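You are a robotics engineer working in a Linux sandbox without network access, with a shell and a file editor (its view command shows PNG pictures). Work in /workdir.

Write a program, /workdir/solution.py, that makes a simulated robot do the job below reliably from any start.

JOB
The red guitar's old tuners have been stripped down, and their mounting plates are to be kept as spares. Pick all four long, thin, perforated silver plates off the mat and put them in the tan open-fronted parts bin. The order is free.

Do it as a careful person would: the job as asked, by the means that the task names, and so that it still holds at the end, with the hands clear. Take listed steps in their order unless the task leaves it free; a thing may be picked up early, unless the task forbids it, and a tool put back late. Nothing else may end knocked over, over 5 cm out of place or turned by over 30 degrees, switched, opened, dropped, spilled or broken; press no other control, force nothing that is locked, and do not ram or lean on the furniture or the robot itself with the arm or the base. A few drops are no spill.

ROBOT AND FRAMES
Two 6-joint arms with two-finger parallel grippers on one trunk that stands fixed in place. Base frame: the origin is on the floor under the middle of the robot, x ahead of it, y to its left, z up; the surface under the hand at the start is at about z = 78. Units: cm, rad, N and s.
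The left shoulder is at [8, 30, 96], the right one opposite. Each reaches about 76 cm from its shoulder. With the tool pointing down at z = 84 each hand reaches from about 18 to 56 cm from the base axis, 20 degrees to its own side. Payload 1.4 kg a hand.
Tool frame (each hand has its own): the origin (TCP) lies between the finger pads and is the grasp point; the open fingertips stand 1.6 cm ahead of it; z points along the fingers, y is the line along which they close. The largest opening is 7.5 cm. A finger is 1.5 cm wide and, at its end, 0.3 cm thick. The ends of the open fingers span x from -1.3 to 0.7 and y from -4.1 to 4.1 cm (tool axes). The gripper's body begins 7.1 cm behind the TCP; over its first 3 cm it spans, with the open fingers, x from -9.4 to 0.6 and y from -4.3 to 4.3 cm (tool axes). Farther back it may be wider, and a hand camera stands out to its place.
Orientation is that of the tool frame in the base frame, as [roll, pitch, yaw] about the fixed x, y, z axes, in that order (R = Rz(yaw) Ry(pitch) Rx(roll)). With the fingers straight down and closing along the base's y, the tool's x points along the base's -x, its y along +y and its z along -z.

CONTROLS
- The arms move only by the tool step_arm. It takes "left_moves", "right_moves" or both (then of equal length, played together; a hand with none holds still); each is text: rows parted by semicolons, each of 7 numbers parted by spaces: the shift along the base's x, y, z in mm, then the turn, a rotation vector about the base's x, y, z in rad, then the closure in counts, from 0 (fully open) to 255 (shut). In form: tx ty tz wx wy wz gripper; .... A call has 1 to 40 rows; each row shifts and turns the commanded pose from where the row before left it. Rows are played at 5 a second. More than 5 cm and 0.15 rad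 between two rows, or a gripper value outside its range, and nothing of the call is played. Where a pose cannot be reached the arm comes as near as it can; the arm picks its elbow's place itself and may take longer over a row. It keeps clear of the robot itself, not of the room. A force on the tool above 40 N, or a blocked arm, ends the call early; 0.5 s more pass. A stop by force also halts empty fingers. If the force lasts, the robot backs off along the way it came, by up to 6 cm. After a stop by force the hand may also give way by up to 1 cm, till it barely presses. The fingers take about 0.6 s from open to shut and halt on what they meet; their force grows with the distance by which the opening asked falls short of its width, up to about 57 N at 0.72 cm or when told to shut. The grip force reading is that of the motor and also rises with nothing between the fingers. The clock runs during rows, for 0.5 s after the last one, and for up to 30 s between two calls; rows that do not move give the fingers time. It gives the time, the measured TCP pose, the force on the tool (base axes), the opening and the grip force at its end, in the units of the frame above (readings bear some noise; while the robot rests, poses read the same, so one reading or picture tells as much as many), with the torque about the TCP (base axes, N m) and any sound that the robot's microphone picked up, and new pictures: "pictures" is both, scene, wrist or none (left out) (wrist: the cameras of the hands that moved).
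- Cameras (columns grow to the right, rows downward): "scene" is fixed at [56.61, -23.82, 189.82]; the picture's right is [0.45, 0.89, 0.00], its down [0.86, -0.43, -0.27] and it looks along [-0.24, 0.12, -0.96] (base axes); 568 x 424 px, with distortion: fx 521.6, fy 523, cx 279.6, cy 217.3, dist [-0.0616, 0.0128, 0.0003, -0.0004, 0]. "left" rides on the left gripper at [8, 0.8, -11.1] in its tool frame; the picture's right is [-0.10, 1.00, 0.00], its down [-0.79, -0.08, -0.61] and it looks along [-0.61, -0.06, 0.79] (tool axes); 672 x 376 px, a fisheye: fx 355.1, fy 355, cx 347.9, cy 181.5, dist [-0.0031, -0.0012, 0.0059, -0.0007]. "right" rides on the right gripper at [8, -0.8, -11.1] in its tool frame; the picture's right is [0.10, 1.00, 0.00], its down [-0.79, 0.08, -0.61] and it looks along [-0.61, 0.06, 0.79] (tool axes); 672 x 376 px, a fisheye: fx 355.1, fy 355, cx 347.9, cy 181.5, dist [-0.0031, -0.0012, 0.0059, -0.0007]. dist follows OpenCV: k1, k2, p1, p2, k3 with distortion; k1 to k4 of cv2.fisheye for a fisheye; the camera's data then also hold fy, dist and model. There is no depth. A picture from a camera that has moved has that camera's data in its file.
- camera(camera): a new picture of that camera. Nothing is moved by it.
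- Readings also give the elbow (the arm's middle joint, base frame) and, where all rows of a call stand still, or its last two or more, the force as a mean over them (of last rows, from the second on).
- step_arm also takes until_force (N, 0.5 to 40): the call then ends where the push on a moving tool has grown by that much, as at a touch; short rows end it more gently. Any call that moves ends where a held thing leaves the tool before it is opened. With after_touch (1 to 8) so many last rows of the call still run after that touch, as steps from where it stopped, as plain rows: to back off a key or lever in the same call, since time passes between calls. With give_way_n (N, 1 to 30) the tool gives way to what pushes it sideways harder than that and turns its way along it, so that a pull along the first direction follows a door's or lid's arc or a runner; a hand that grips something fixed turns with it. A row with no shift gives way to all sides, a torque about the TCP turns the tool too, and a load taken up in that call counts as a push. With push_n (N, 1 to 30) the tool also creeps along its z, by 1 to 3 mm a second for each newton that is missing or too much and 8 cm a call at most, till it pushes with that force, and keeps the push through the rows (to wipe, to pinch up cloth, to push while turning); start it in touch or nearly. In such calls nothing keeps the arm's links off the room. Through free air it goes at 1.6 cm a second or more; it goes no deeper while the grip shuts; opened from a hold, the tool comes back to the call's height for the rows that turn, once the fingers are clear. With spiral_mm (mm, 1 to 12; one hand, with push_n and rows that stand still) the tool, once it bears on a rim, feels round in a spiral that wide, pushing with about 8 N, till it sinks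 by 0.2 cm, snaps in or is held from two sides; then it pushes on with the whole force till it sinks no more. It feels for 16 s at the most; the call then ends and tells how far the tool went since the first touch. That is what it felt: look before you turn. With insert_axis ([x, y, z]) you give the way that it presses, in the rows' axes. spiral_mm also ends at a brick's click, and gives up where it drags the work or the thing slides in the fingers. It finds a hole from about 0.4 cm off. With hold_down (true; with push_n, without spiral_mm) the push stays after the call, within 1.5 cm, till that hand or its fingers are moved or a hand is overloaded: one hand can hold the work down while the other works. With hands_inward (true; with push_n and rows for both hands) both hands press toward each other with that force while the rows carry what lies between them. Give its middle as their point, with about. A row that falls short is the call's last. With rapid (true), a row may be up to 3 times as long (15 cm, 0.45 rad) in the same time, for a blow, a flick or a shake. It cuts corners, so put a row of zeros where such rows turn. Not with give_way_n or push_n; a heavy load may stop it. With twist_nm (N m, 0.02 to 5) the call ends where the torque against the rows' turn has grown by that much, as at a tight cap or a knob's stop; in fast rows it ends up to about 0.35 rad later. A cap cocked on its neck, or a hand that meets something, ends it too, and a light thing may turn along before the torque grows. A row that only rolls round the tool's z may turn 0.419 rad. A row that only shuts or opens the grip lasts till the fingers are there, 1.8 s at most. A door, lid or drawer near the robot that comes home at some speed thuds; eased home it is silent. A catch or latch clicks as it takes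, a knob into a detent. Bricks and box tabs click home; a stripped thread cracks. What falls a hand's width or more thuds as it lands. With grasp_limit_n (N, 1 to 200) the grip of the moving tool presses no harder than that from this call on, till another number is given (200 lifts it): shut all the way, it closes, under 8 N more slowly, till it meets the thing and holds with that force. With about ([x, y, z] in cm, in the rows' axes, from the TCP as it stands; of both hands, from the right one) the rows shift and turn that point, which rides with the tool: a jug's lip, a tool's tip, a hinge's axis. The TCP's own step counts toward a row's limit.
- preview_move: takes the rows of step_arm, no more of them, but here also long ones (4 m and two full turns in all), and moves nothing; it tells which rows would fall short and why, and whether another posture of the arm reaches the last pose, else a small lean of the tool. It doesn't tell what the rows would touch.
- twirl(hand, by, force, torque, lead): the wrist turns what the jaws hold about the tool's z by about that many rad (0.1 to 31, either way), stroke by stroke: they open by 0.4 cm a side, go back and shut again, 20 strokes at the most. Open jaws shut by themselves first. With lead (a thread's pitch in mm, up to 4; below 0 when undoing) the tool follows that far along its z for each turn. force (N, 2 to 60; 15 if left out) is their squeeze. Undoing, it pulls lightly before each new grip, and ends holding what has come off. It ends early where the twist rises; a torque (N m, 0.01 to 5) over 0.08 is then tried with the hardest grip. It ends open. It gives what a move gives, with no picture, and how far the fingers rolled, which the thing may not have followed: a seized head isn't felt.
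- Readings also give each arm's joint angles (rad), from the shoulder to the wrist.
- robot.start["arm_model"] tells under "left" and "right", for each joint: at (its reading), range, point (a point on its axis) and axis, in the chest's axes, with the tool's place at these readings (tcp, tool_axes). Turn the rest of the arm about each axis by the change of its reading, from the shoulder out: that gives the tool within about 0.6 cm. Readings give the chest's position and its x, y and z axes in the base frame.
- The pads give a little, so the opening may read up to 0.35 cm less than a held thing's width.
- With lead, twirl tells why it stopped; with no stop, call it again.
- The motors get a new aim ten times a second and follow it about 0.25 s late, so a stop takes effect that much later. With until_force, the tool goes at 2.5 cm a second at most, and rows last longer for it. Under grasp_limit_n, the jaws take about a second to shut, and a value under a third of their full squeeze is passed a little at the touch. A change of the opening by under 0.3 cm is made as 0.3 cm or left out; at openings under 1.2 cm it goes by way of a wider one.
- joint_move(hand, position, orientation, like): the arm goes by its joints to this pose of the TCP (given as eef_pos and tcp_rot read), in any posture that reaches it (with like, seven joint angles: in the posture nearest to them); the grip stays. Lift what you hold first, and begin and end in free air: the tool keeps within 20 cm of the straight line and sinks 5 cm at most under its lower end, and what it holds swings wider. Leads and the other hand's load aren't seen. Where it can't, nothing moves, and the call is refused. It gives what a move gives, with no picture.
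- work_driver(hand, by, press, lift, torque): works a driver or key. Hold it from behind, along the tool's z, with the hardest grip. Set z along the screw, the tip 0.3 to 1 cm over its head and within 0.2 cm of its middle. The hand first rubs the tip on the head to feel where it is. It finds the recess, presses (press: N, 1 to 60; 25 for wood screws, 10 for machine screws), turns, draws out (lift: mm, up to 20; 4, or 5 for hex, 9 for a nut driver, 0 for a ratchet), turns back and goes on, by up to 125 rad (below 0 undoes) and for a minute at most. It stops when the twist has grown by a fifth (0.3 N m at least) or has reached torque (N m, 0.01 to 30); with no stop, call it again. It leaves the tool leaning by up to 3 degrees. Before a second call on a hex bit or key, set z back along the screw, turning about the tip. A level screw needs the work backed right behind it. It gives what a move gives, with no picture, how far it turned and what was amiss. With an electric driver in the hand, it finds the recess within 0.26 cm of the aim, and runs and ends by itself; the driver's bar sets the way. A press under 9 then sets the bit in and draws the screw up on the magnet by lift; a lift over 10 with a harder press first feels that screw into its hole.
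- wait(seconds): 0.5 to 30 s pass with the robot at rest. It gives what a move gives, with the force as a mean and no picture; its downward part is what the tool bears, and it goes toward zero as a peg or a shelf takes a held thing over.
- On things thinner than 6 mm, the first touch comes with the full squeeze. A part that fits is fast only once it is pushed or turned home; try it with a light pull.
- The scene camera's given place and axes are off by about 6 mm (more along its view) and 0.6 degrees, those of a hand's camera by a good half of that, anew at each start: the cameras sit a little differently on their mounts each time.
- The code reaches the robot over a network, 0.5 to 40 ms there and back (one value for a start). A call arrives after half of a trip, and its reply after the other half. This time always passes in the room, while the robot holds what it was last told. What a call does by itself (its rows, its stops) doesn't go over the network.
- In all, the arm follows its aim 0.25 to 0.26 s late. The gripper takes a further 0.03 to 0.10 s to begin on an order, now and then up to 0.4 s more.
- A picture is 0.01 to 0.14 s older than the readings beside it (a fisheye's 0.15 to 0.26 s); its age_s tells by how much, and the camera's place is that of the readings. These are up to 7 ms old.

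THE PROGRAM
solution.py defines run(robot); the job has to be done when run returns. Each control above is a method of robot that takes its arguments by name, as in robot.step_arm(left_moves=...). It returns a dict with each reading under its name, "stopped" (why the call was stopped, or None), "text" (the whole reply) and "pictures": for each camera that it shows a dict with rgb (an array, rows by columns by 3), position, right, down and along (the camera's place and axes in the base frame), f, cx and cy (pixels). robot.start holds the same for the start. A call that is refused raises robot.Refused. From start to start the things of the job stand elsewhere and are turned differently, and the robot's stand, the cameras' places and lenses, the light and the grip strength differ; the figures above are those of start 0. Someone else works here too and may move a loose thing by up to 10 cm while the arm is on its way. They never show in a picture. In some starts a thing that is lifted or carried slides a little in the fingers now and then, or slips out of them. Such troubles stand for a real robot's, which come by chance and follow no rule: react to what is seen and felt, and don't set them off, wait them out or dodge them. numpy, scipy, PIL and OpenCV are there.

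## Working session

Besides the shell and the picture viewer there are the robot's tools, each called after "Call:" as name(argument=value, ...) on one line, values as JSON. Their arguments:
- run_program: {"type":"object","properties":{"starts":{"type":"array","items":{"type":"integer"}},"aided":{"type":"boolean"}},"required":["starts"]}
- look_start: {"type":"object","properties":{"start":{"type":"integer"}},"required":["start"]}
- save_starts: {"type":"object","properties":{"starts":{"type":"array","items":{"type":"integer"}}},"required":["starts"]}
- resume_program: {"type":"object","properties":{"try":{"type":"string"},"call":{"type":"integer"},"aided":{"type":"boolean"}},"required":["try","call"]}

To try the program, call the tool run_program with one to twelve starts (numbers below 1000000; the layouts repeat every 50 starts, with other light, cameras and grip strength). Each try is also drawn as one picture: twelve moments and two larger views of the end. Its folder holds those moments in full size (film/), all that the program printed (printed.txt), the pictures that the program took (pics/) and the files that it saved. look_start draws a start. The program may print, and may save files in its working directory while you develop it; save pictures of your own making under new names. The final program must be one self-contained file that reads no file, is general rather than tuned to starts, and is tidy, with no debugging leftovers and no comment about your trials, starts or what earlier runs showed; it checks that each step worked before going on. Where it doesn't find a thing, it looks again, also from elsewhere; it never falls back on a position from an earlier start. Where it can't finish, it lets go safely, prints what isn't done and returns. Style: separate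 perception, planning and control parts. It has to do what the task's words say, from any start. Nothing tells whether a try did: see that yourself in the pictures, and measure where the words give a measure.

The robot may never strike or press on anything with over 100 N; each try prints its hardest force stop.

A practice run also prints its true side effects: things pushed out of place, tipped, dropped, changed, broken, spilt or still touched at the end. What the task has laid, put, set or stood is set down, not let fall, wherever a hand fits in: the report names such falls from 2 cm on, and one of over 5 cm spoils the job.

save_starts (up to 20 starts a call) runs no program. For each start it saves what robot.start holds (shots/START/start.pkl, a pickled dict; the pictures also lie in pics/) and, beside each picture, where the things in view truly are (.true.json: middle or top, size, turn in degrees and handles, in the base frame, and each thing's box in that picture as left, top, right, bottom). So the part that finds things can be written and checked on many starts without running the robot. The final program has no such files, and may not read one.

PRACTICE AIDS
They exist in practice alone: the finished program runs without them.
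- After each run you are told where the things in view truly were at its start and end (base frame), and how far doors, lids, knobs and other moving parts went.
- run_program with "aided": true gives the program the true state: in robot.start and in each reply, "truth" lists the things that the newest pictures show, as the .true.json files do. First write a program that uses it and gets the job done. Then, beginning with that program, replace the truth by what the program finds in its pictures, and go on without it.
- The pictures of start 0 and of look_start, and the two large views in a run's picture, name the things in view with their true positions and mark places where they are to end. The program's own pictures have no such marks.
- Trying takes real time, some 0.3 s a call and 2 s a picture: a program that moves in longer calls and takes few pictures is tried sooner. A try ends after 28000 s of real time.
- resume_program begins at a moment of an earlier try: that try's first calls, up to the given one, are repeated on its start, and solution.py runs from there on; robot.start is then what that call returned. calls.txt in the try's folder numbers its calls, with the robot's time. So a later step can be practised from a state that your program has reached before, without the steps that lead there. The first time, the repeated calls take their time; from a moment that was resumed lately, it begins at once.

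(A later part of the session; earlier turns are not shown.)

View /workdir/runs/028_start33/film.png

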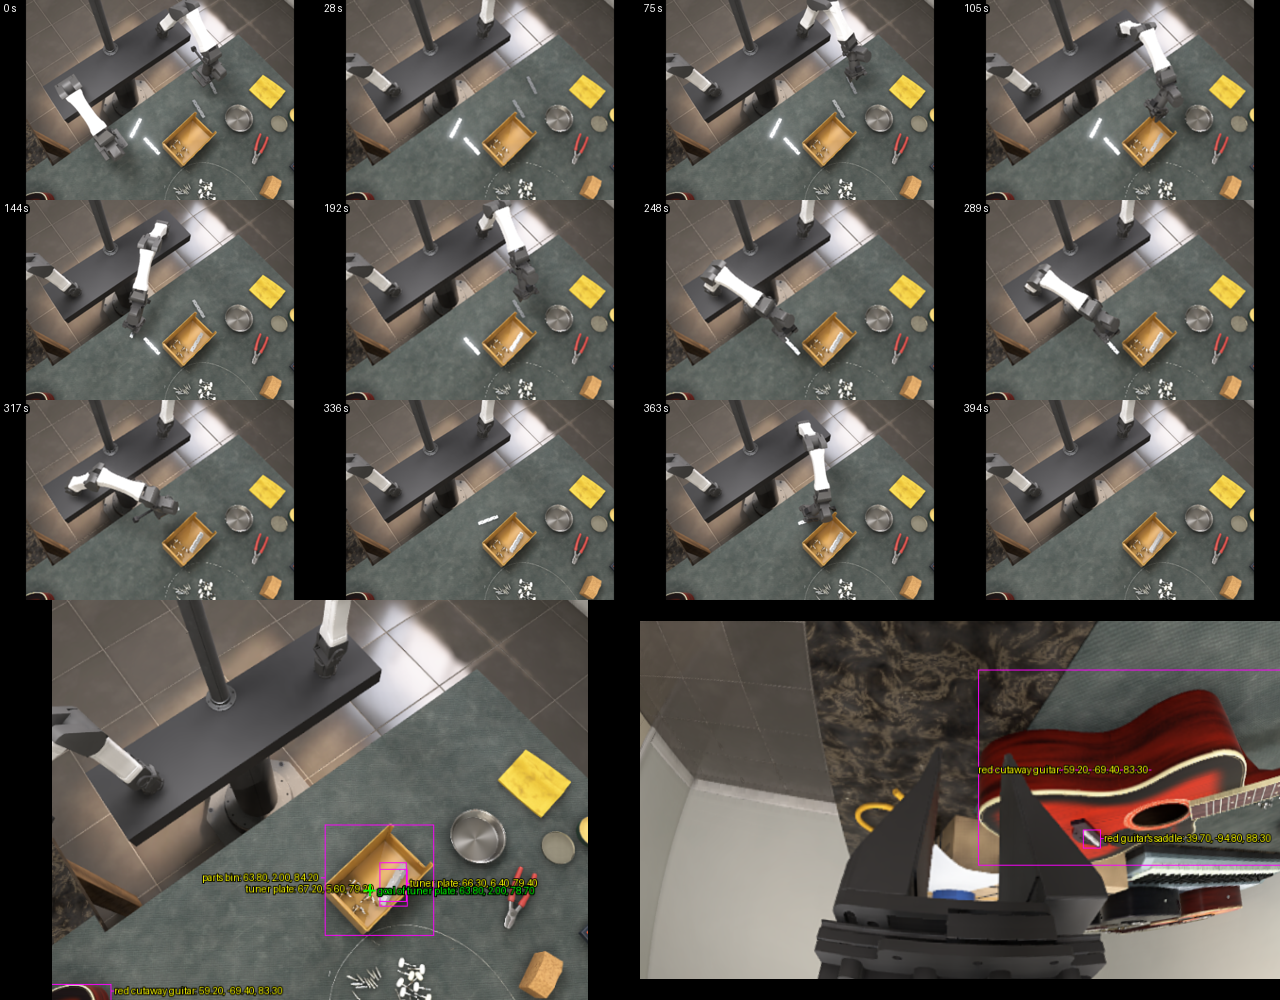

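View /workdir/runs/028_start35/film.png

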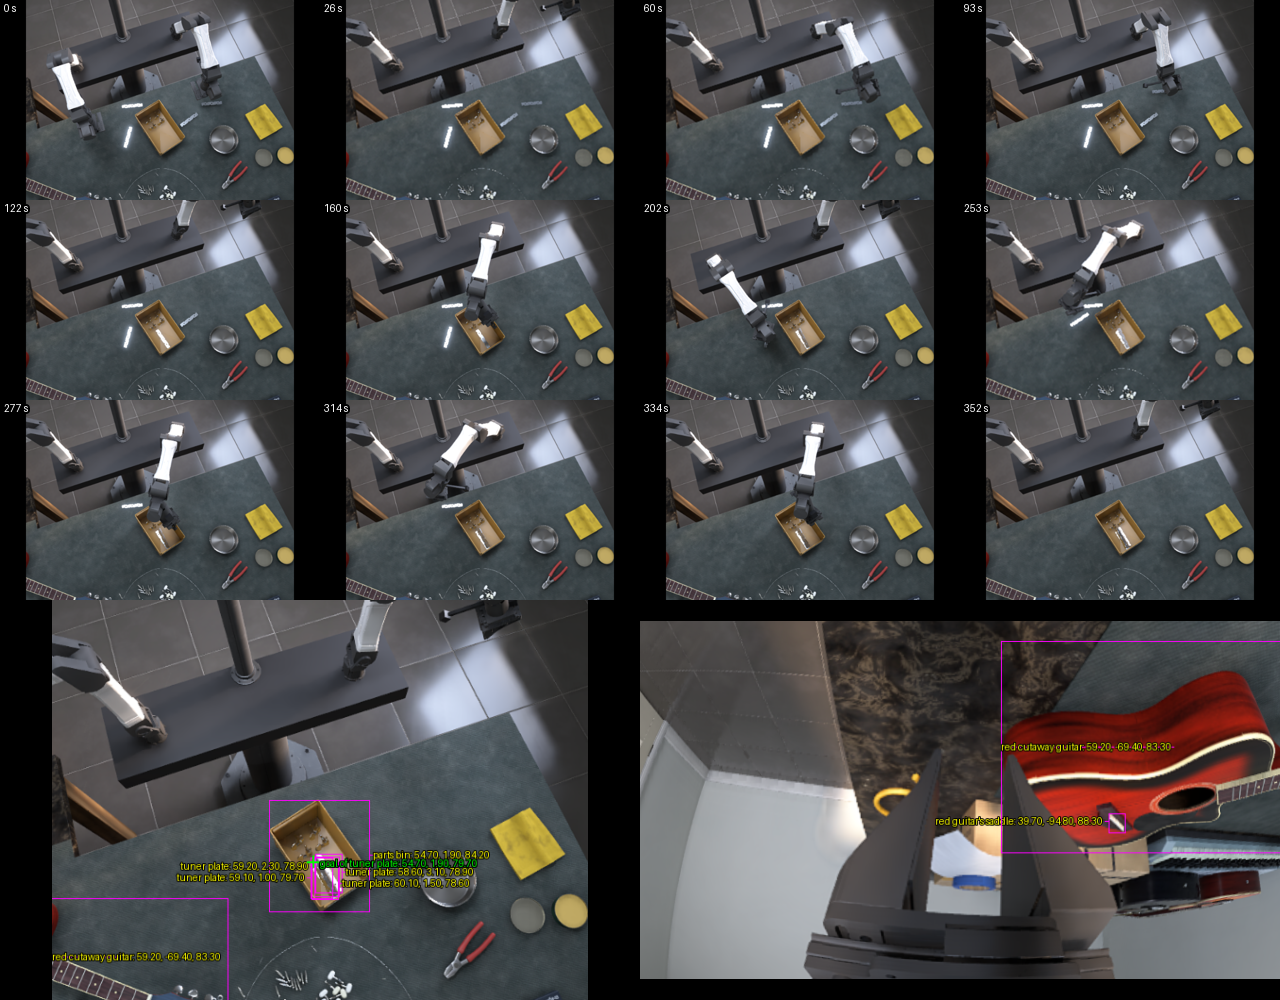

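Call:
run_program(starts=[40,41,42,43,44,45,46,47,48,49])

```text
start 40: the program ran to its end; ended at 312 s after 132 calls; force stops 0; side effects: none; picture: runs/029_start40/film.png
truly, at the start (base frame, cm): tuner plate middle [65.4, -9.8, 78.2], turned 64.0 degrees; parts bin middle [47.6, 9.6, 84.2], turned 107.0 degrees; tuner plate middle [47.0, -15.7, 78.2], turned -44.0 degrees; tuner plate middle [60.7, 35.2, 78.2], turned -58.0 degrees; tuner plate middle [42.5, 30.4, 78.2], turned 156.0 degrees; stock tuner middle [42.8, 12.4, 79.5], turned -9.0 degrees; stock tuner middle [38.8, 11.2, 79.5], turned 9.0 degrees; stock tuner middle [44.4, 7.2, 79.5], turned -18.0 degrees; stock tuner middle [40.4, 6.0, 79.5], turned 0.0 degrees; stock tuner key middle [41.9, 4.2, 79.6], turned to 0.0 degrees (shut 0.0, open 360.0); steel parts dish middle [76.0, 32.0, 80.1], turned -90.0 degrees; red guitar low E-string tuning key middle [79.3, -41.4, 85.0], turned to 0.0 degrees (shut 0.0, open 360.0); red guitar A-string tuning key middle [81.5, -38.3, 84.5], turned to 0.0 degrees (shut 0.0, open 360.0); low E tuner middle [81.6, -42.6, 85.0], turned to -0.0 degrees (shut -1.0, open 1.0); red guitar D-string tuning key middle [83.7, -35.2, 83.9], turned to 0.0 degrees (shut 0.0, open 360.0)
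truly, at the end (base frame, cm): tuner plate middle [52.5, 11.4, 79.1], turned 16.0 degrees; parts bin middle [47.6, 9.6, 84.2], turned 106.0 degrees; tuner plate middle [51.7, 13.0, 78.6], turned 16.0 degrees; tuner plate middle [52.3, 10.0, 79.0], turned 17.0 degrees; tuner plate middle [52.6, 9.9, 78.6], turned -163.0 degrees; red guitar's saddle middle [44.7, -94.8, 88.3], turned -128.0 degrees
truly, parts that move: stock tuner key turns from 0 (shut) to 360 (open) degrees: 0 at the start, 0 to 0 on the way, 0 at the end; red guitar low E-string tuning key turns from 0 (shut) to 360 (open) degrees: 0 at the start, 0 to 0 on the way, 0 at the end; red guitar A-string tuning key turns from 0 (shut) to 360 (open) degrees: 0 at the start, 0 to 0 on the way, 0 at the end; low E tuner turns from -1 (shut) to 1 (open) degrees: -0 at the start, -0 to -0 on the way, -0 at the end; red guitar D-string tuning key turns from 0 (shut) to 360 (open) degrees: 0 at the start, 0 to 0 on the way, 0 at the end; stock tuner key turns from 0 (shut) to 360 (open) degrees: 0 at the start, 0 to 0 on the way, 0 at the end; stock tuner post turns from 0 (shut) to 360 (open) degrees: 0 at the start, 0 to 0 on the way, 0 at the end; stock tuner key turns from 0 (shut) to 360 (open) degrees: 0 at the start, 0 to 0 on the way, 0 at the end
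All four plates were laid in the bin, and none is left on the mat.

start 41: the program ran to its end; ended at 276 s after 111 calls; force stops 0; side effects: none; picture: runs/029_start41/film.png
truly, at the start (base frame, cm): tuner plate middle [48.1, -8.6, 78.2], turned 98.0 degrees; parts bin middle [45.2, 8.9, 84.2], turned -85.0 degrees; tuner plate middle [34.2, -4.4, 78.2], turned -178.0 degrees; tuner plate middle [42.9, 37.5, 78.2], turned -4.0 degrees; tuner plate middle [46.6, 24.6, 78.2], turned 0.0 degrees; stock tuner key middle [48.4, 12.8, 79.6], turned to 0.0 degrees (shut 0.0, open 360.0); stock tuner key middle [51.9, 13.0, 79.6], turned to 0.0 degrees (shut 0.0, open 360.0); stock tuner middle [48.8, 10.6, 79.5], turned 150.0 degrees; stock tuner middle [53.0, 11.0, 79.5], turned 168.0 degrees; stock tuner key middle [48.5, 7.3, 79.6], turned to 0.0 degrees (shut 0.0, open 360.0); stock tuner key middle [52.0, 7.4, 79.6], turned to 0.0 degrees (shut 0.0, open 360.0); stock tuner middle [49.3, 5.1, 79.5], turned 159.0 degrees; steel parts dish middle [66.0, 37.0, 80.1], turned -90.0 degrees; stock tuner middle [53.5, 5.5, 79.5], turned 177.0 degrees; red guitar low E-string tuning key middle [69.3, -36.4, 85.0], turned to 0.0 degrees (shut 0.0, open 360.0); red guitar A-string tuning key middle [71.5, -33.3, 84.5], turned to 0.0 degrees (shut 0.0, open 360.0)
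truly, at the end (base frame, cm): tuner plate middle [41.4, 9.8, 78.8], turned -175.0 degrees; parts bin middle [45.2, 8.9, 84.2], turned -85.0 degrees; tuner plate middle [41.1, 7.4, 78.8], turned -176.0 degrees; tuner plate middle [41.0, 6.8, 78.6], turned 4.0 degrees; tuner plate middle [40.9, 10.7, 78.6], turned 5.0 degrees; red guitar's saddle middle [34.7, -89.8, 88.3], turned -128.0 degrees; red cutaway guitar middle [54.2, -64.4, 83.3], turned -128.0 degrees
truly, parts that move: stock tuner key turns from 0 (shut) to 360 (open) degrees: 0 at the start, 0 to 0 on the way, 0 at the end; stock tuner key turns from 0 (shut) to 360 (open) degrees: 0 at the start, 0 to 0 on the way, 0 at the end; stock tuner key turns from 0 (shut) to 360 (open) degrees: 0 at the start, 0 to 0 on the way, 0 at the end; stock tuner key turns from 0 (shut) to 360 (open) degrees: 0 at the start, 0 to 0 on the way, 0 at the end; red guitar low E-string tuning key turns from 0 (shut) to 360 (open) degrees: 0 at the start, 0 to 0 on the way, 0 at the end; red guitar A-string tuning key turns from 0 (shut) to 360 (open) degrees: 0 at the start, 0 to 0 on the way, 0 at the end; low E tuner turns from -1 (shut) to 1 (open) degrees: -0 at the start, -0 to -0 on the way, -0 at the end; low E string post turns from 0 (shut) to 360 (open) degrees: -0 at the start, -0 to -0 on the way, -0 at the end
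right hand: the plate isn't where it was
All four plates were laid in the bin, and none is left on the mat.

start 42: the program ran to its end; ended at 346 s after 122 calls; force stops 0; side effects: none; picture: runs/029_start42/film.png
truly, at the start (base frame, cm): tuner plate middle [55.7, -14.2, 78.2], turned -98.0 degrees; parts bin middle [56.6, 6.4, 84.2], turned -178.0 degrees; tuner plate middle [46.6, -13.6, 78.2], turned -26.0 degrees; tuner plate middle [56.5, 32.8, 78.2], turned 111.0 degrees; tuner plate middle [40.5, 26.4, 78.2], turned 120.0 degrees; stock tuner middle [52.6, 2.5, 79.5], turned 66.0 degrees; stock tuner key middle [54.9, 3.2, 79.6], turned to 0.0 degrees (shut 0.0, open 360.0); steel parts dish middle [71.0, 32.0, 80.1], turned -90.0 degrees; stock tuner middle [52.8, -1.7, 79.5], turned 84.0 degrees; stock tuner middle [58.1, 2.7, 79.5], turned 57.0 degrees; stock tuner key middle [54.7, -0.4, 79.6], turned to 0.0 degrees (shut 0.0, open 360.0); stock tuner key middle [60.4, 3.0, 79.6], turned to 0.0 degrees (shut 0.0, open 360.0); stock tuner middle [58.3, -1.5, 79.5], turned 75.0 degrees; red guitar low E-string tuning key middle [74.3, -41.4, 85.0], turned to 0.0 degrees (shut 0.0, open 360.0); stock tuner key middle [60.4, -0.5, 79.6], turned to 0.0 degrees (shut 0.0, open 360.0); red guitar A-string tuning key middle [76.5, -38.3, 84.5], turned to 0.0 degrees (shut 0.0, open 360.0)
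truly, at the end (base frame, cm): tuner plate middle [57.1, 10.6, 79.5], turned 94.0 degrees; parts bin middle [56.6, 6.4, 84.2], turned -178.0 degrees; tuner plate middle [57.7, 10.5, 79.2], turned -86.0 degrees; tuner plate middle [56.7, 10.4, 78.8], turned 95.0 degrees; tuner plate middle [57.7, 10.5, 78.6], turned 91.0 degrees; red guitar's saddle middle [39.7, -94.8, 88.3], turned -128.0 degrees; red cutaway guitar middle [59.2, -69.4, 83.3], turned -128.0 degrees
truly, parts that move: stock tuner key turns from 0 (shut) to 360 (open) degrees: 0 at the start, 0 to 0 on the way, 0 at the end; stock tuner key turns from 0 (shut) to 360 (open) degrees: 0 at the start, 0 to 0 on the way, 0 at the end; stock tuner key turns from 0 (shut) to 360 (open) degrees: 0 at the start, 0 to 0 on the way, 0 at the end; red guitar low E-string tuning key turns from 0 (shut) to 360 (open) degrees: 0 at the start, 0 to 0 on the way, 0 at the end; stock tuner key turns from 0 (shut) to 360 (open) degrees: 0 at the start, 0 to 0 on the way, 0 at the end; red guitar A-string tuning key turns from 0 (shut) to 360 (open) degrees: 0 at the start, 0 to 0 on the way, 0 at the end; low E tuner turns from -1 (shut) to 1 (open) degrees: -0 at the start, -0 to -0 on the way, -0 at the end; low E string post turns from 0 (shut) to 360 (open) degrees: -0 at the start, -0 to -0 on the way, -0 at the end
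All four plates were laid in the bin, and none is left on the mat.

start 43: the program ran to its end; ended at 254 s after 98 calls; force stops 0; side effects: none; picture: runs/029_start43/film.png
truly, at the start (base frame, cm): tuner plate middle [59.3, -21.8, 78.2], turned 67.0 degrees; parts bin middle [39.3, -8.8, 84.2], turned 110.0 degrees; tuner plate middle [35.2, -25.0, 78.2], turned -30.0 degrees; tuner plate middle [49.6, 19.3, 78.2], turned 43.0 degrees; tuner plate middle [36.5, 9.9, 78.2], turned -118.0 degrees; stock tuner key middle [33.9, -14.5, 79.6], turned to 0.0 degrees (shut 0.0, open 360.0); stock tuner key middle [37.3, -13.4, 79.6], turned to 0.0 degrees (shut 0.0, open 360.0); stock tuner middle [32.3, -12.8, 79.5], turned 3.0 degrees; stock tuner middle [36.3, -11.3, 79.5], turned -15.0 degrees; stock tuner key middle [32.3, -9.1, 79.6], turned to 0.0 degrees (shut 0.0, open 360.0); stock tuner key middle [35.7, -8.1, 79.6], turned to 0.0 degrees (shut 0.0, open 360.0); stock tuner middle [30.5, -7.7, 79.5], turned 12.0 degrees; stock tuner middle [34.4, -6.2, 79.5], turned -6.0 degrees; steel parts dish middle [66.0, 22.0, 80.1], turned -90.0 degrees; polishing cloth middle [64.0, 48.0, 78.7], its own corners [[55.2, 53.3, 78.3], [57.1, 39.8, 78.6], [72.9, 41.7, 78.7], [70.8, 56.5, 78.4]], 95% lying open; loose string post middle [73.9, -27.4, 78.3], turned -151.0 degrees
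truly, at the end (base frame, cm): tuner plate middle [44.1, -8.6, 79.2], turned 22.0 degrees; parts bin middle [39.3, -8.8, 84.2], turned 110.0 degrees; tuner plate middle [42.7, -6.4, 78.9], turned 17.0 degrees; tuner plate middle [43.6, -8.6, 78.6], turned -159.0 degrees; tuner plate middle [43.4, -7.7, 78.8], turned 22.0 degrees; red cutaway guitar middle [54.2, -79.4, 83.3], turned -128.0 degrees
truly, parts that move: stock tuner key turns from 0 (shut) to 360 (open) degrees: 0 at the start, 0 to 0.1 on the way, 0.1 at the end; stock tuner key turns from 0 (shut) to 360 (open) degrees: 0 at the start, 0 to 0.1 on the way, 0.1 at the end; stock tuner key turns from 0 (shut) to 360 (open) degrees: 0 at the start, 0 to 0.1 on the way, 0.1 at the end; stock tuner key turns from 0 (shut) to 360 (open) degrees: 0 at the start, 0 to 0.1 on the way, 0.1 at the end; red guitar low E-string tuning key turns from 0 (shut) to 360 (open) degrees: 0 at the start, 0 to 0 on the way, 0 at the end; red guitar A-string tuning key turns from 0 (shut) to 360 (open) degrees: 0 at the start, 0 to 0 on the way, 0 at the end; stock tuner post turns from 0 (shut) to 360 (open) degrees: 0 at the start, 0 to 0 on the way, 0 at the end; stock tuner post turns from 0 (shut) to 360 (open) degrees: 0 at the start, 0 to 0 on the way, 0 at the end
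All four plates were laid in the bin, and none is left on the mat.

start 44: the program ran to its end; ended at 305 s after 125 calls; force stops 0; side effects: none; picture: runs/029_start44/film.png
truly, at the start (base frame, cm): tuner plate middle [54.0, -20.1, 78.2], turned -48.0 degrees; parts bin middle [48.3, 0.4, 84.2], turned -94.0 degrees; tuner plate middle [46.3, -18.0, 78.2], turned -97.0 degrees; tuner plate middle [53.1, 24.7, 78.2], turned 113.0 degrees; tuner plate middle [35.8, 20.1, 78.2], turned -71.0 degrees; stock tuner middle [51.8, -3.9, 79.5], turned 150.0 degrees; stock tuner key middle [52.0, 3.8, 79.6], turned to 0.0 degrees (shut 0.0, open 360.0); stock tuner middle [56.0, -4.2, 79.5], turned 168.0 degrees; stock tuner middle [52.1, 1.5, 79.5], turned 141.0 degrees; stock tuner key middle [55.5, 3.5, 79.6], turned to 0.0 degrees (shut 0.0, open 360.0); stock tuner key middle [51.3, -1.6, 79.6], turned to 0.0 degrees (shut 0.0, open 360.0); steel parts dish middle [71.0, 27.0, 80.1], turned -90.0 degrees; stock tuner key middle [54.8, -2.1, 79.6], turned to 0.0 degrees (shut 0.0, open 360.0); stock tuner middle [56.3, 1.3, 79.5], turned 159.0 degrees; polishing cloth middle [69.0, 53.0, 78.7], its own corners [[60.2, 58.3, 78.3], [62.1, 44.8, 78.6], [77.9, 46.7, 78.7], [75.8, 61.5, 78.4]], 95% lying open; red guitar low E-string tuning key middle [74.3, -46.4, 85.0], turned to 0.0 degrees (shut 0.0, open 360.0)
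truly, at the end (base frame, cm): tuner plate middle [44.4, 1.4, 79.0], turned -7.0 degrees; parts bin middle [48.3, 0.4, 84.2], turned -94.0 degrees; tuner plate middle [44.0, -0.1, 78.6], turned 175.0 degrees; tuner plate middle [44.5, 2.0, 78.6], turned 174.0 degrees; tuner plate middle [44.2, -0.7, 78.8], turned -5.0 degrees; red guitar's saddle middle [39.7, -99.8, 88.3], turned -128.0 degrees
truly, parts that move: stock tuner key turns from 0 (shut) to 360 (open) degrees: 0 at the start, 0 to 0 on the way, 0 at the end; stock tuner key turns from 0 (shut) to 360 (open) degrees: 0 at the start, 0 to 0 on the way, 0 at the end; stock tuner key turns from 0 (shut) to 360 (open) degrees: 0 at the start, 0 to 0 on the way, 0 at the end; stock tuner key turns from 0 (shut) to 360 (open) degrees: 0 at the start, 0 to 0 on the way, 0 at the end; red guitar low E-string tuning key turns from 0 (shut) to 360 (open) degrees: 0 at the start, 0 to 0 on the way, 0 at the end; red guitar A-string tuning key turns from 0 (shut) to 360 (open) degrees: 0 at the start, 0 to 0 on the way, 0 at the end; red guitar D-string tuning key turns from 0 (shut) to 360 (open) degrees: 0 at the start, 0 to 0 on the way, 0 at the end; stock tuner post turns from 0 (shut) to 360 (open) degrees: 0 at the start, 0 to 0 on the way, 0 at the end
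left hand: the plate isn't where it was
left hand: the plate has left the fingers
All four plates were laid in the bin, and none is left on the mat.

start 45: the program ran to its end; ended at 391 s after 168 calls; force stops 0; side effects: none; picture: runs/029_start45/film.png
truly, at the start (base frame, cm): tuner plate middle [59.4, -19.5, 78.2], turned 2.0 degrees; parts bin middle [51.0, 1.0, 84.2], turned 89.0 degrees; tuner plate middle [42.9, -15.8, 78.2], turned 35.0 degrees; tuner plate middle [56.5, 20.4, 78.2], turned -52.0 degrees; tuner plate middle [44.5, 22.7, 78.2], turned 165.0 degrees; stock tuner middle [43.1, 5.2, 79.5], turned -9.0 degrees; stock tuner middle [47.3, 5.2, 79.5], turned -27.0 degrees; stock tuner key middle [44.4, 3.2, 79.6], turned to 0.0 degrees (shut 0.0, open 360.0); stock tuner key middle [43.9, -2.4, 79.6], turned to 0.0 degrees (shut 0.0, open 360.0); stock tuner key middle [47.4, -2.6, 79.6], turned to 0.0 degrees (shut 0.0, open 360.0); stock tuner key middle [47.9, 2.9, 79.6], turned to 0.0 degrees (shut 0.0, open 360.0); stock tuner middle [43.0, -0.2, 79.5], turned -18.0 degrees; stock tuner middle [47.2, -0.3, 79.5], turned -36.0 degrees; steel parts dish middle [76.0, 32.0, 80.1], turned -90.0 degrees; red guitar low E-string tuning key middle [79.3, -41.4, 85.0], turned to 0.0 degrees (shut 0.0, open 360.0); red guitar A-string tuning key middle [81.5, -38.3, 84.5], turned to 0.0 degrees (shut 0.0, open 360.0)
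truly, at the end (base frame, cm): tuner plate middle [56.3, 3.1, 78.7], turned -9.0 degrees; parts bin middle [51.0, 1.0, 84.2], turned 89.0 degrees; tuner plate middle [56.3, 0.8, 79.2], turned -2.0 degrees; tuner plate middle [55.8, 0.7, 78.8], turned -17.0 degrees; tuner plate middle [55.5, -0.6, 78.6], turned 171.0 degrees; red guitar's saddle middle [44.7, -94.8, 88.3], turned -128.0 degrees
truly, parts that move: stock tuner key turns from 0 (shut) to 360 (open) degrees: 0 at the start, 0 to 0 on the way, 0 at the end; stock tuner key turns from 0 (shut) to 360 (open) degrees: 0 at the start, 0 to 0 on the way, 0 at the end; stock tuner key turns from 0 (shut) to 360 (open) degrees: 0 at the start, 0 to 0 on the way, 0 at the end; stock tuner key turns from 0 (shut) to 360 (open) degrees: 0 at the start, 0 to 0 on the way, 0 at the end; red guitar low E-string tuning key turns from 0 (shut) to 360 (open) degrees: 0 at the start, 0 to 0 on the way, 0 at the end; red guitar A-string tuning key turns from 0 (shut) to 360 (open) degrees: 0 at the start, 0 to 0 on the way, 0 at the end; low E tuner turns from -1 (shut) to 1 (open) degrees: -0 at the start, -0 to -0 on the way, -0 at the end; stock tuner post turns from 0 (shut) to 360 (open) degrees: 0 at the start, 0 to 0 on the way, 0 at the end
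left hand: the plate isn't where it was
right hand: the plate has left the fingers
right hand: the plate has left the fingers
right hand: the plate has left the fingers
All four plates were laid in the bin, and none is left on the mat.

start 46: the program ran to its end; ended at 241 s after 106 calls; force stops 0; side effects: none; picture: runs/029_start46/film.png
truly, at the start (base frame, cm): tuner plate middle [61.3, -17.3, 78.2], turned -19.0 degrees; parts bin middle [49.9, 1.8, 84.2], turned -71.0 degrees; tuner plate middle [30.0, -9.3, 78.2], turned -103.0 degrees; tuner plate middle [54.4, 18.4, 78.2], turned -8.0 degrees; tuner plate middle [34.9, 29.1, 78.2], turned -156.0 degrees; steel parts dish middle [66.0, 32.0, 80.1], turned -90.0 degrees; stock tuner key middle [52.0, 6.4, 79.6], turned to 0.0 degrees (shut 0.0, open 360.0); stock tuner key middle [55.4, 7.4, 79.6], turned to 0.0 degrees (shut 0.0, open 360.0); stock tuner middle [53.0, 4.3, 79.5], turned 164.0 degrees; stock tuner middle [57.0, 5.7, 79.5], turned -178.0 degrees; red guitar low E-string tuning key middle [69.3, -41.4, 85.0], turned to 0.0 degrees (shut 0.0, open 360.0); stock tuner key middle [53.5, 1.1, 79.6], turned to 0.0 degrees (shut 0.0, open 360.0); red guitar A-string tuning key middle [71.5, -38.3, 84.5], turned to 0.0 degrees (shut 0.0, open 360.0); stock tuner middle [54.8, -0.9, 79.5], turned 173.0 degrees; stock tuner key middle [56.9, 2.0, 79.6], turned to 0.0 degrees (shut 0.0, open 360.0); low E tuner middle [71.6, -42.6, 85.0], turned to -0.0 degrees (shut -1.0, open 1.0)
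truly, at the end (base frame, cm): tuner plate middle [45.6, 1.1, 79.0], turned 21.0 degrees; parts bin middle [49.9, 1.8, 84.2], turned -71.0 degrees; tuner plate middle [45.6, 1.2, 78.6], turned -162.0 degrees; tuner plate middle [45.8, -0.5, 79.2], turned 17.0 degrees; tuner plate middle [46.7, -0.5, 78.6], turned -162.0 degrees; red guitar's saddle middle [34.7, -94.8, 88.3], turned -128.0 degrees; red cutaway guitar middle [54.2, -69.4, 83.3], turned -128.0 degrees
truly, parts that move: stock tuner key turns from 0 (shut) to 360 (open) degrees: 0 at the start, 0 to 0 on the way, 0 at the end; stock tuner key turns from 0 (shut) to 360 (open) degrees: 0 at the start, 0 to 0 on the way, 0 at the end; red guitar low E-string tuning key turns from 0 (shut) to 360 (open) degrees: 0 at the start, 0 to 0 on the way, 0 at the end; stock tuner key turns from 0 (shut) to 360 (open) degrees: 0 at the start, 0 to 0 on the way, 0 at the end; red guitar A-string tuning key turns from 0 (shut) to 360 (open) degrees: 0 at the start, 0 to 0 on the way, 0 at the end; stock tuner key turns from 0 (shut) to 360 (open) degrees: 0 at the start, 0 to 0 on the way, 0 at the end; low E tuner turns from -1 (shut) to 1 (open) degrees: -0 at the start, -0 to -0 on the way, -0 at the end; low E string post turns from 0 (shut) to 360 (open) degrees: -0 at the start, -0 to -0 on the way, -0 at the end
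All four plates were laid in the bin, and none is left on the mat.

start 47: the program ran to its end; ended at 436 s after 186 calls; force stops 0; side effects: none; picture: runs/029_start47/film.png
truly, at the start (base frame, cm): tuner plate middle [60.8, -12.2, 78.2], turned 24.0 degrees; parts bin middle [53.0, 2.0, 84.2], turned -90.0 degrees; tuner plate middle [42.4, -11.6, 78.2], turned -174.0 degrees; tuner plate middle [47.2, 29.3, 78.2], turned -148.0 degrees; tuner plate middle [45.4, 20.3, 78.2], turned -175.0 degrees; stock tuner key middle [56.5, 5.7, 79.6], turned to 0.0 degrees (shut 0.0, open 360.0); stock tuner middle [56.7, 3.4, 79.5], turned 145.0 degrees; steel parts dish middle [71.0, 32.0, 80.1], turned -90.0 degrees; stock tuner key middle [60.0, 5.6, 79.6], turned to 0.0 degrees (shut 0.0, open 360.0); stock tuner middle [56.8, -2.1, 79.5], turned 154.0 degrees; stock tuner middle [60.9, 3.4, 79.5], turned 163.0 degrees; stock tuner key middle [56.1, 0.2, 79.6], turned to 0.0 degrees (shut 0.0, open 360.0); stock tuner middle [61.0, -2.0, 79.5], turned 172.0 degrees; red guitar low E-string tuning key middle [74.3, -41.4, 85.0], turned to 0.0 degrees (shut 0.0, open 360.0); stock tuner key middle [59.7, -0.1, 79.6], turned to 0.0 degrees (shut 0.0, open 360.0); red guitar A-string tuning key middle [76.5, -38.3, 84.5], turned to 0.0 degrees (shut 0.0, open 360.0)
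truly, at the end (base frame, cm): tuner plate middle [49.3, 3.5, 78.8], turned 1.0 degrees; parts bin middle [53.0, 2.0, 84.2], turned -90.0 degrees; tuner plate middle [49.1, 0.6, 78.6], turned -179.0 degrees; tuner plate middle [49.4, 2.5, 78.6], turned -179.0 degrees; tuner plate middle [49.0, 0.6, 79.0], turned -179.0 degrees; red guitar's saddle middle [39.7, -94.8, 88.3], turned -128.0 degrees; red cutaway guitar middle [59.2, -69.4, 83.3], turned -128.0 degrees
truly, parts that move: stock tuner key turns from 0 (shut) to 360 (open) degrees: 0 at the start, 0 to 0 on the way, 0 at the end; stock tuner key turns from 0 (shut) to 360 (open) degrees: 0 at the start, 0 to 0 on the way, 0 at the end; stock tuner key turns from 0 (shut) to 360 (open) degrees: 0 at the start, 0 to 0 on the way, 0 at the end; red guitar low E-string tuning key turns from 0 (shut) to 360 (open) degrees: 0 at the start, 0 to 0 on the way, 0 at the end; stock tuner key turns from 0 (shut) to 360 (open) degrees: 0 at the start, 0 to 0 on the way, 0 at the end; red guitar A-string tuning key turns from 0 (shut) to 360 (open) degrees: 0 at the start, 0 to 0 on the way, 0 at the end; low E tuner turns from -1 (shut) to 1 (open) degrees: -0 at the start, -0 to -0 on the way, -0 at the end; red guitar D-string tuning key turns from 0 (shut) to 360 (open) degrees: 0 at the start, 0 to 0 on the way, 0 at the end
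left hand: the plate isn't where it was
right hand: the plate has left the fingers
right hand: the plate has left the fingers
right hand: the plate has left the fingers
All four plates were laid in the bin, and none is left on the mat.

start 48: the program ran to its end; ended at 285 s after 125 calls; force stops 0; side effects: none; picture: runs/029_start48/film.png
truly, at the start (base frame, cm): tuner plate middle [63.4, -11.6, 78.2], turned 11.0 degrees; parts bin middle [50.9, 4.5, 84.2], turned -91.0 degrees; tuner plate middle [41.7, -16.0, 78.2], turned 15.0 degrees; tuner plate middle [49.1, 33.9, 78.2], turned -96.0 degrees; tuner plate middle [33.8, 25.1, 78.2], turned -59.0 degrees; stock tuner key middle [54.5, 8.1, 79.6], turned to 0.0 degrees (shut 0.0, open 360.0); stock tuner middle [54.7, 5.8, 79.5], turned 144.0 degrees; stock tuner key middle [58.0, 7.9, 79.6], turned to 0.0 degrees (shut 0.0, open 360.0); stock tuner middle [58.9, 5.7, 79.5], turned 162.0 degrees; stock tuner key middle [54.0, 2.6, 79.6], turned to 0.0 degrees (shut 0.0, open 360.0); steel parts dish middle [71.0, 32.0, 80.1], turned -90.0 degrees; stock tuner key middle [57.5, 2.3, 79.6], turned to 0.0 degrees (shut 0.0, open 360.0); stock tuner middle [54.5, 0.3, 79.5], turned 153.0 degrees; stock tuner middle [58.7, 0.3, 79.5], turned 171.0 degrees; red guitar low E-string tuning key middle [74.3, -41.4, 85.0], turned to 0.0 degrees (shut 0.0, open 360.0); red guitar A-string tuning key middle [76.5, -38.3, 84.5], turned to 0.0 degrees (shut 0.0, open 360.0)
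truly, at the end (base frame, cm): tuner plate middle [46.6, 5.6, 79.2], turned 5.0 degrees; parts bin middle [50.9, 4.5, 84.2], turned -92.0 degrees; tuner plate middle [46.9, 4.9, 78.8], turned 3.0 degrees; tuner plate middle [46.9, 6.1, 78.6], turned 179.0 degrees; tuner plate middle [46.5, 3.3, 78.8], turned 1.0 degrees; red guitar's saddle middle [39.7, -94.8, 88.3], turned -128.0 degrees; red cutaway guitar middle [59.2, -69.4, 83.3], turned -128.0 degrees
truly, parts that move: stock tuner key turns from 0 (shut) to 360 (open) degrees: 0 at the start, 0 to 0 on the way, 0 at the end; stock tuner key turns from 0 (shut) to 360 (open) degrees: 0 at the start, 0 to 0 on the way, 0 at the end; stock tuner key turns from 0 (shut) to 360 (open) degrees: 0 at the start, 0 to 0 on the way, 0 at the end; stock tuner key turns from 0 (shut) to 360 (open) degrees: 0 at the start, 0 to 0 on the way, 0 at the end; red guitar low E-string tuning key turns from 0 (shut) to 360 (open) degrees: 0 at the start, 0 to 0 on the way, 0 at the end; red guitar A-string tuning key turns from 0 (shut) to 360 (open) degrees: 0 at the start, 0 to 0 on the way, 0 at the end; low E tuner turns from -1 (shut) to 1 (open) degrees: -0 at the start, -0 to -0 on the way, -0 at the end; low E string post turns from 0 (shut) to 360 (open) degrees: -0 at the start, -0 to -0 on the way, -0 at the end
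right hand: the plate has left the fingers
All four plates were laid in the bin, and none is left on the mat.

start 49: the program ran to its end; ended at 264 s after 108 calls; force stops 0; side effects: none; picture: runs/029_start49/film.png
truly, at the start (base frame, cm): tuner plate middle [60.8, -16.3, 78.2], turned 35.0 degrees; parts bin middle [48.0, -3.0, 84.2], turned -90.0 degrees; tuner plate middle [30.4, -15.7, 78.2], turned -102.0 degrees; tuner plate middle [40.5, 12.0, 78.2], turned 82.0 degrees; tuner plate middle [37.4, 27.4, 78.2], turned -7.0 degrees; stock tuner middle [51.8, -7.1, 79.5], turned 154.0 degrees; steel parts dish middle [66.0, 27.0, 80.1], turned -90.0 degrees; stock tuner middle [56.0, -7.0, 79.5], turned 172.0 degrees; stock tuner key middle [51.1, -4.8, 79.6], turned to 0.0 degrees (shut 0.0, open 360.0); stock tuner key middle [54.7, -5.1, 79.6], turned to 0.0 degrees (shut 0.0, open 360.0); stock tuner middle [51.7, -1.6, 79.5], turned 145.0 degrees; stock tuner key middle [51.5, 0.7, 79.6], turned to 0.0 degrees (shut 0.0, open 360.0); red guitar low E-string tuning key middle [69.3, -46.4, 85.0], turned to 0.0 degrees (shut 0.0, open 360.0); stock tuner middle [55.9, -1.6, 79.5], turned 163.0 degrees; stock tuner key middle [55.0, 0.6, 79.6], turned to 0.0 degrees (shut 0.0, open 360.0); red guitar A-string tuning key middle [71.5, -43.3, 84.5], turned to 0.0 degrees (shut 0.0, open 360.0)
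truly, at the end (base frame, cm): tuner plate middle [44.3, -3.7, 78.9], turned 0.0 degrees; parts bin middle [48.0, -3.0, 84.2], turned -90.0 degrees; tuner plate middle [44.3, -0.4, 78.8], turned 170.0 degrees; tuner plate middle [44.0, -4.6, 78.6], turned -176.0 degrees; tuner plate middle [44.1, -1.0, 78.6], turned -10.0 degrees; red cutaway guitar middle [54.2, -74.4, 83.3], turned -128.0 degrees
truly, parts that move: stock tuner key turns from 0 (shut) to 360 (open) degrees: 0 at the start, 0 to 0 on the way, 0 at the end; stock tuner key turns from 0 (shut) to 360 (open) degrees: 0 at the start, 0 to 0 on the way, 0 at the end; stock tuner key turns from 0 (shut) to 360 (open) degrees: 0 at the start, 0 to 0 on the way, 0 at the end; red guitar low E-string tuning key turns from 0 (shut) to 360 (open) degrees: 0 at the start, 0 to 0 on the way, 0 at the end; stock tuner key turns from 0 (shut) to 360 (open) degrees: 0 at the start, 0 to 0 on the way, 0 at the end; red guitar A-string tuning key turns from 0 (shut) to 360 (open) degrees: 0 at the start, 0 to 0 on the way, 0 at the end; red guitar D-string tuning key turns from 0 (shut) to 360 (open) degrees: 0 at the start, 0 to 0 on the way, 0 at the end; low E string post turns from 0 (shut) to 360 (open) degrees: -0 at the start, -0 to -0 on the way, -0 at the end
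left hand: the plate isn't where it was
All four plates were laid in the bin, and none is left on the mat.
```

View /workdir/runs/029_start45/film.png

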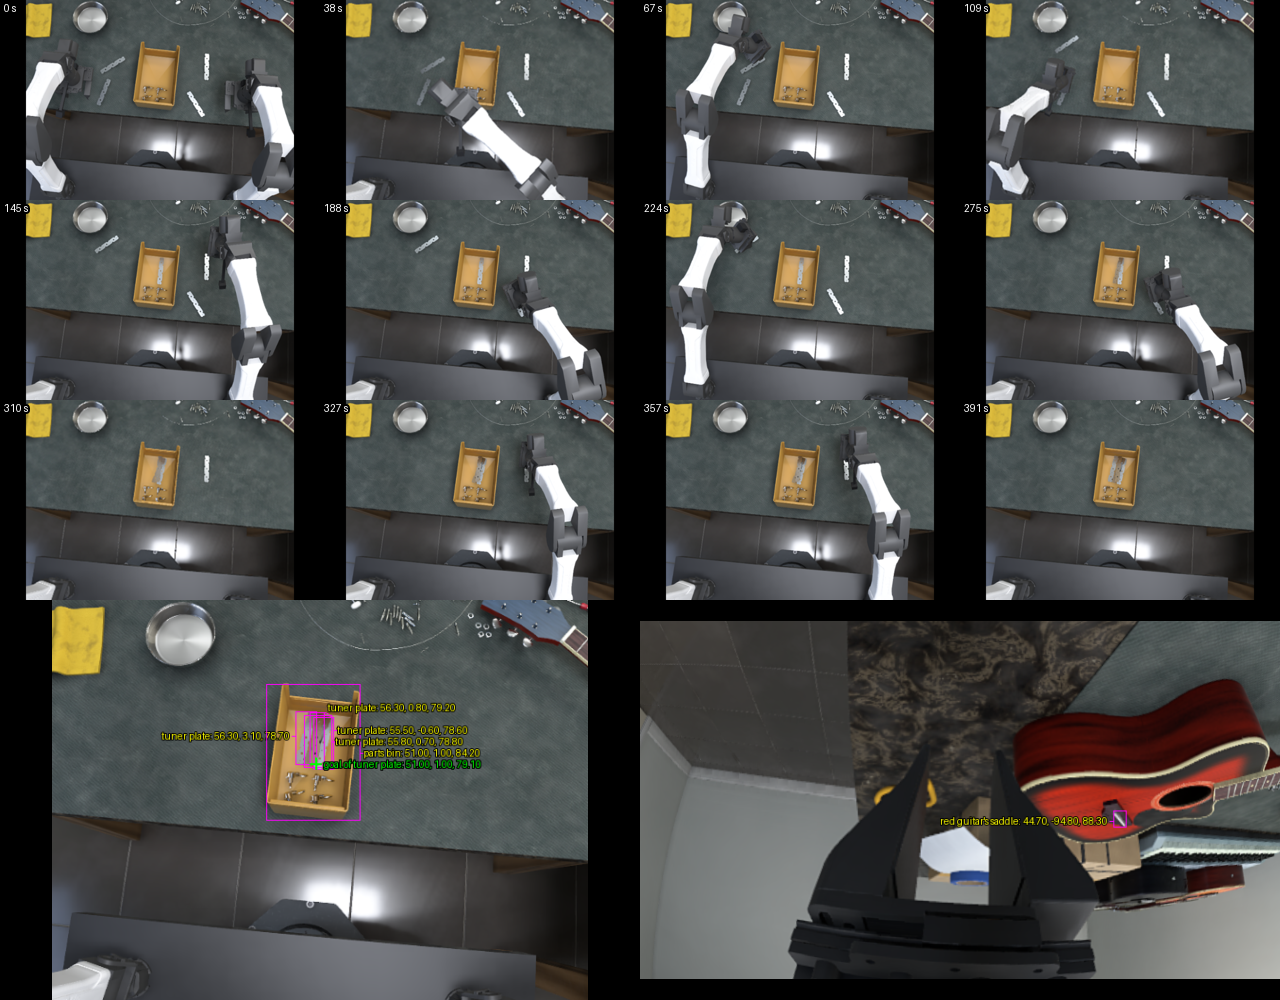

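View /workdir/runs/029_start47/film.png

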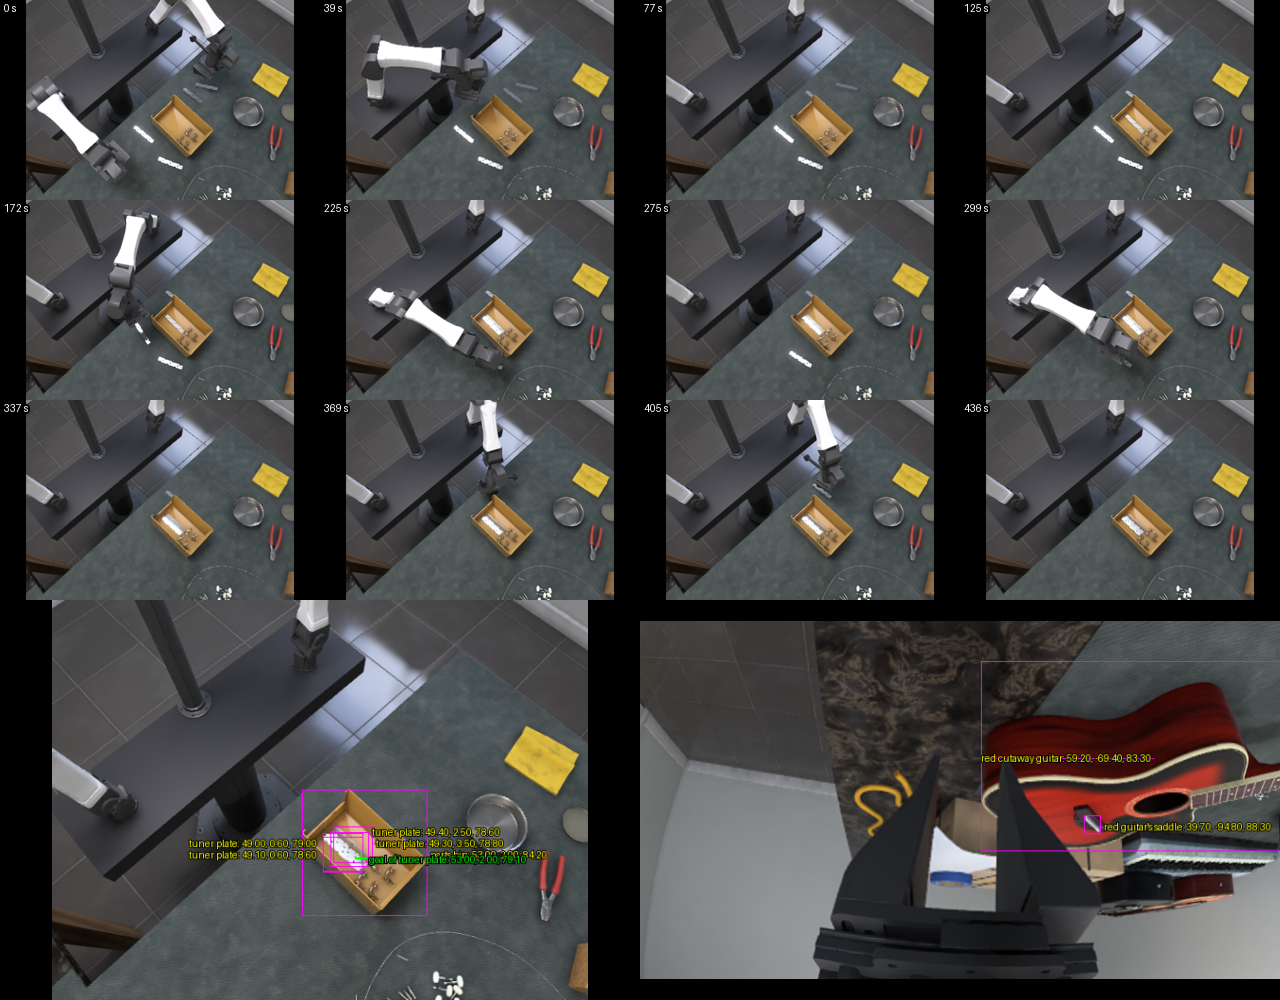

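```bash
cd /workdir; ls runs/029_start45; head -c 1500 runs/029_start45/calls.txt; echo; grep -n "has left the fingers" solution.py; grep -il "left\b.*tool\|leaves" runs/029_start4*/calls.txt
```

```text
calls.txt
film
film.png
pics
printed.txt
solution.py
1 1.3 s step_arm
2 5.5 s step_arm
3 6.6 s step_arm
4 10.5 s step_arm
5 10.5 s camera
6 19.6 s step_arm
7 20.5 s step_arm
8 27.8 s step_arm
9 27.9 s camera
10 37.9 s step_arm
11 38.8 s step_arm
12 47.1 s step_arm
13 47.1 s camera
14 62.0 s step_arm
15 62.9 s step_arm
16 66.2 s step_arm
17 67.2 s step_arm
18 69.6 s step_arm
19 70.5 s step_arm
20 74.4 s step_arm
21 80.2 s step_arm
22 80.2 s camera
23 94.3 s step_arm
24 95.2 s step_arm
25 98.5 s step_arm
26 99.4 s step_arm
27 102.0 s step_arm
28 103.0 s step_arm
29 104.9 s step_arm
30 105.8 s step_arm
31 106.9 s step_arm
32 107.6 s step_arm
33 109.0 s step_arm
34 112.1 s step_arm
35 114.1 s step_arm
36 115.0 s step_arm
37 118.7 s step_arm
38 120.0 s step_arm
39 120.7 s step_arm
40 122.0 s step_arm
41 123.2 s step_arm
42 126.1 s step_arm
43 132.8 s step_arm
44 132.8 s camera
45 144.3 s step_arm
46 145.2 s step_arm
47 148.1 s step_arm
48 149.1 s step_arm
49 151.4 s step_arm
50 152.4 s step_arm
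51 154.3 s step_arm
52 155.4 s step_arm
53 156.2 s step_arm
54 156.9 s step_arm
55 157.6 s step_arm
56 158.3 s step_arm
57 159.6 s step_arm
58 160.3 s step_arm
59 161.7 s step_arm
60 163.4 s step_arm
61 165.7 s step_arm
62 171.4 s step_arm
63 171.4 s camera
64 182.9 s step_arm
65 183.8 s step_arm
66 186.8 s step_arm
67 187.7 s step_arm
68 190.0 s step_arm
69 190.9 s step_arm
70 192.7 s step_arm
71 193.4 s step_arm
72 194.1 s step_arm
73 195.2 s step_arm
74 195.9 s step_arm
75 197.2 s step_arm
76 199.5 s step_arm
77 201.4 s step_arm
78 206.9 s
1342:                self.load, trouble = None, "the plate has left the fingers"
```

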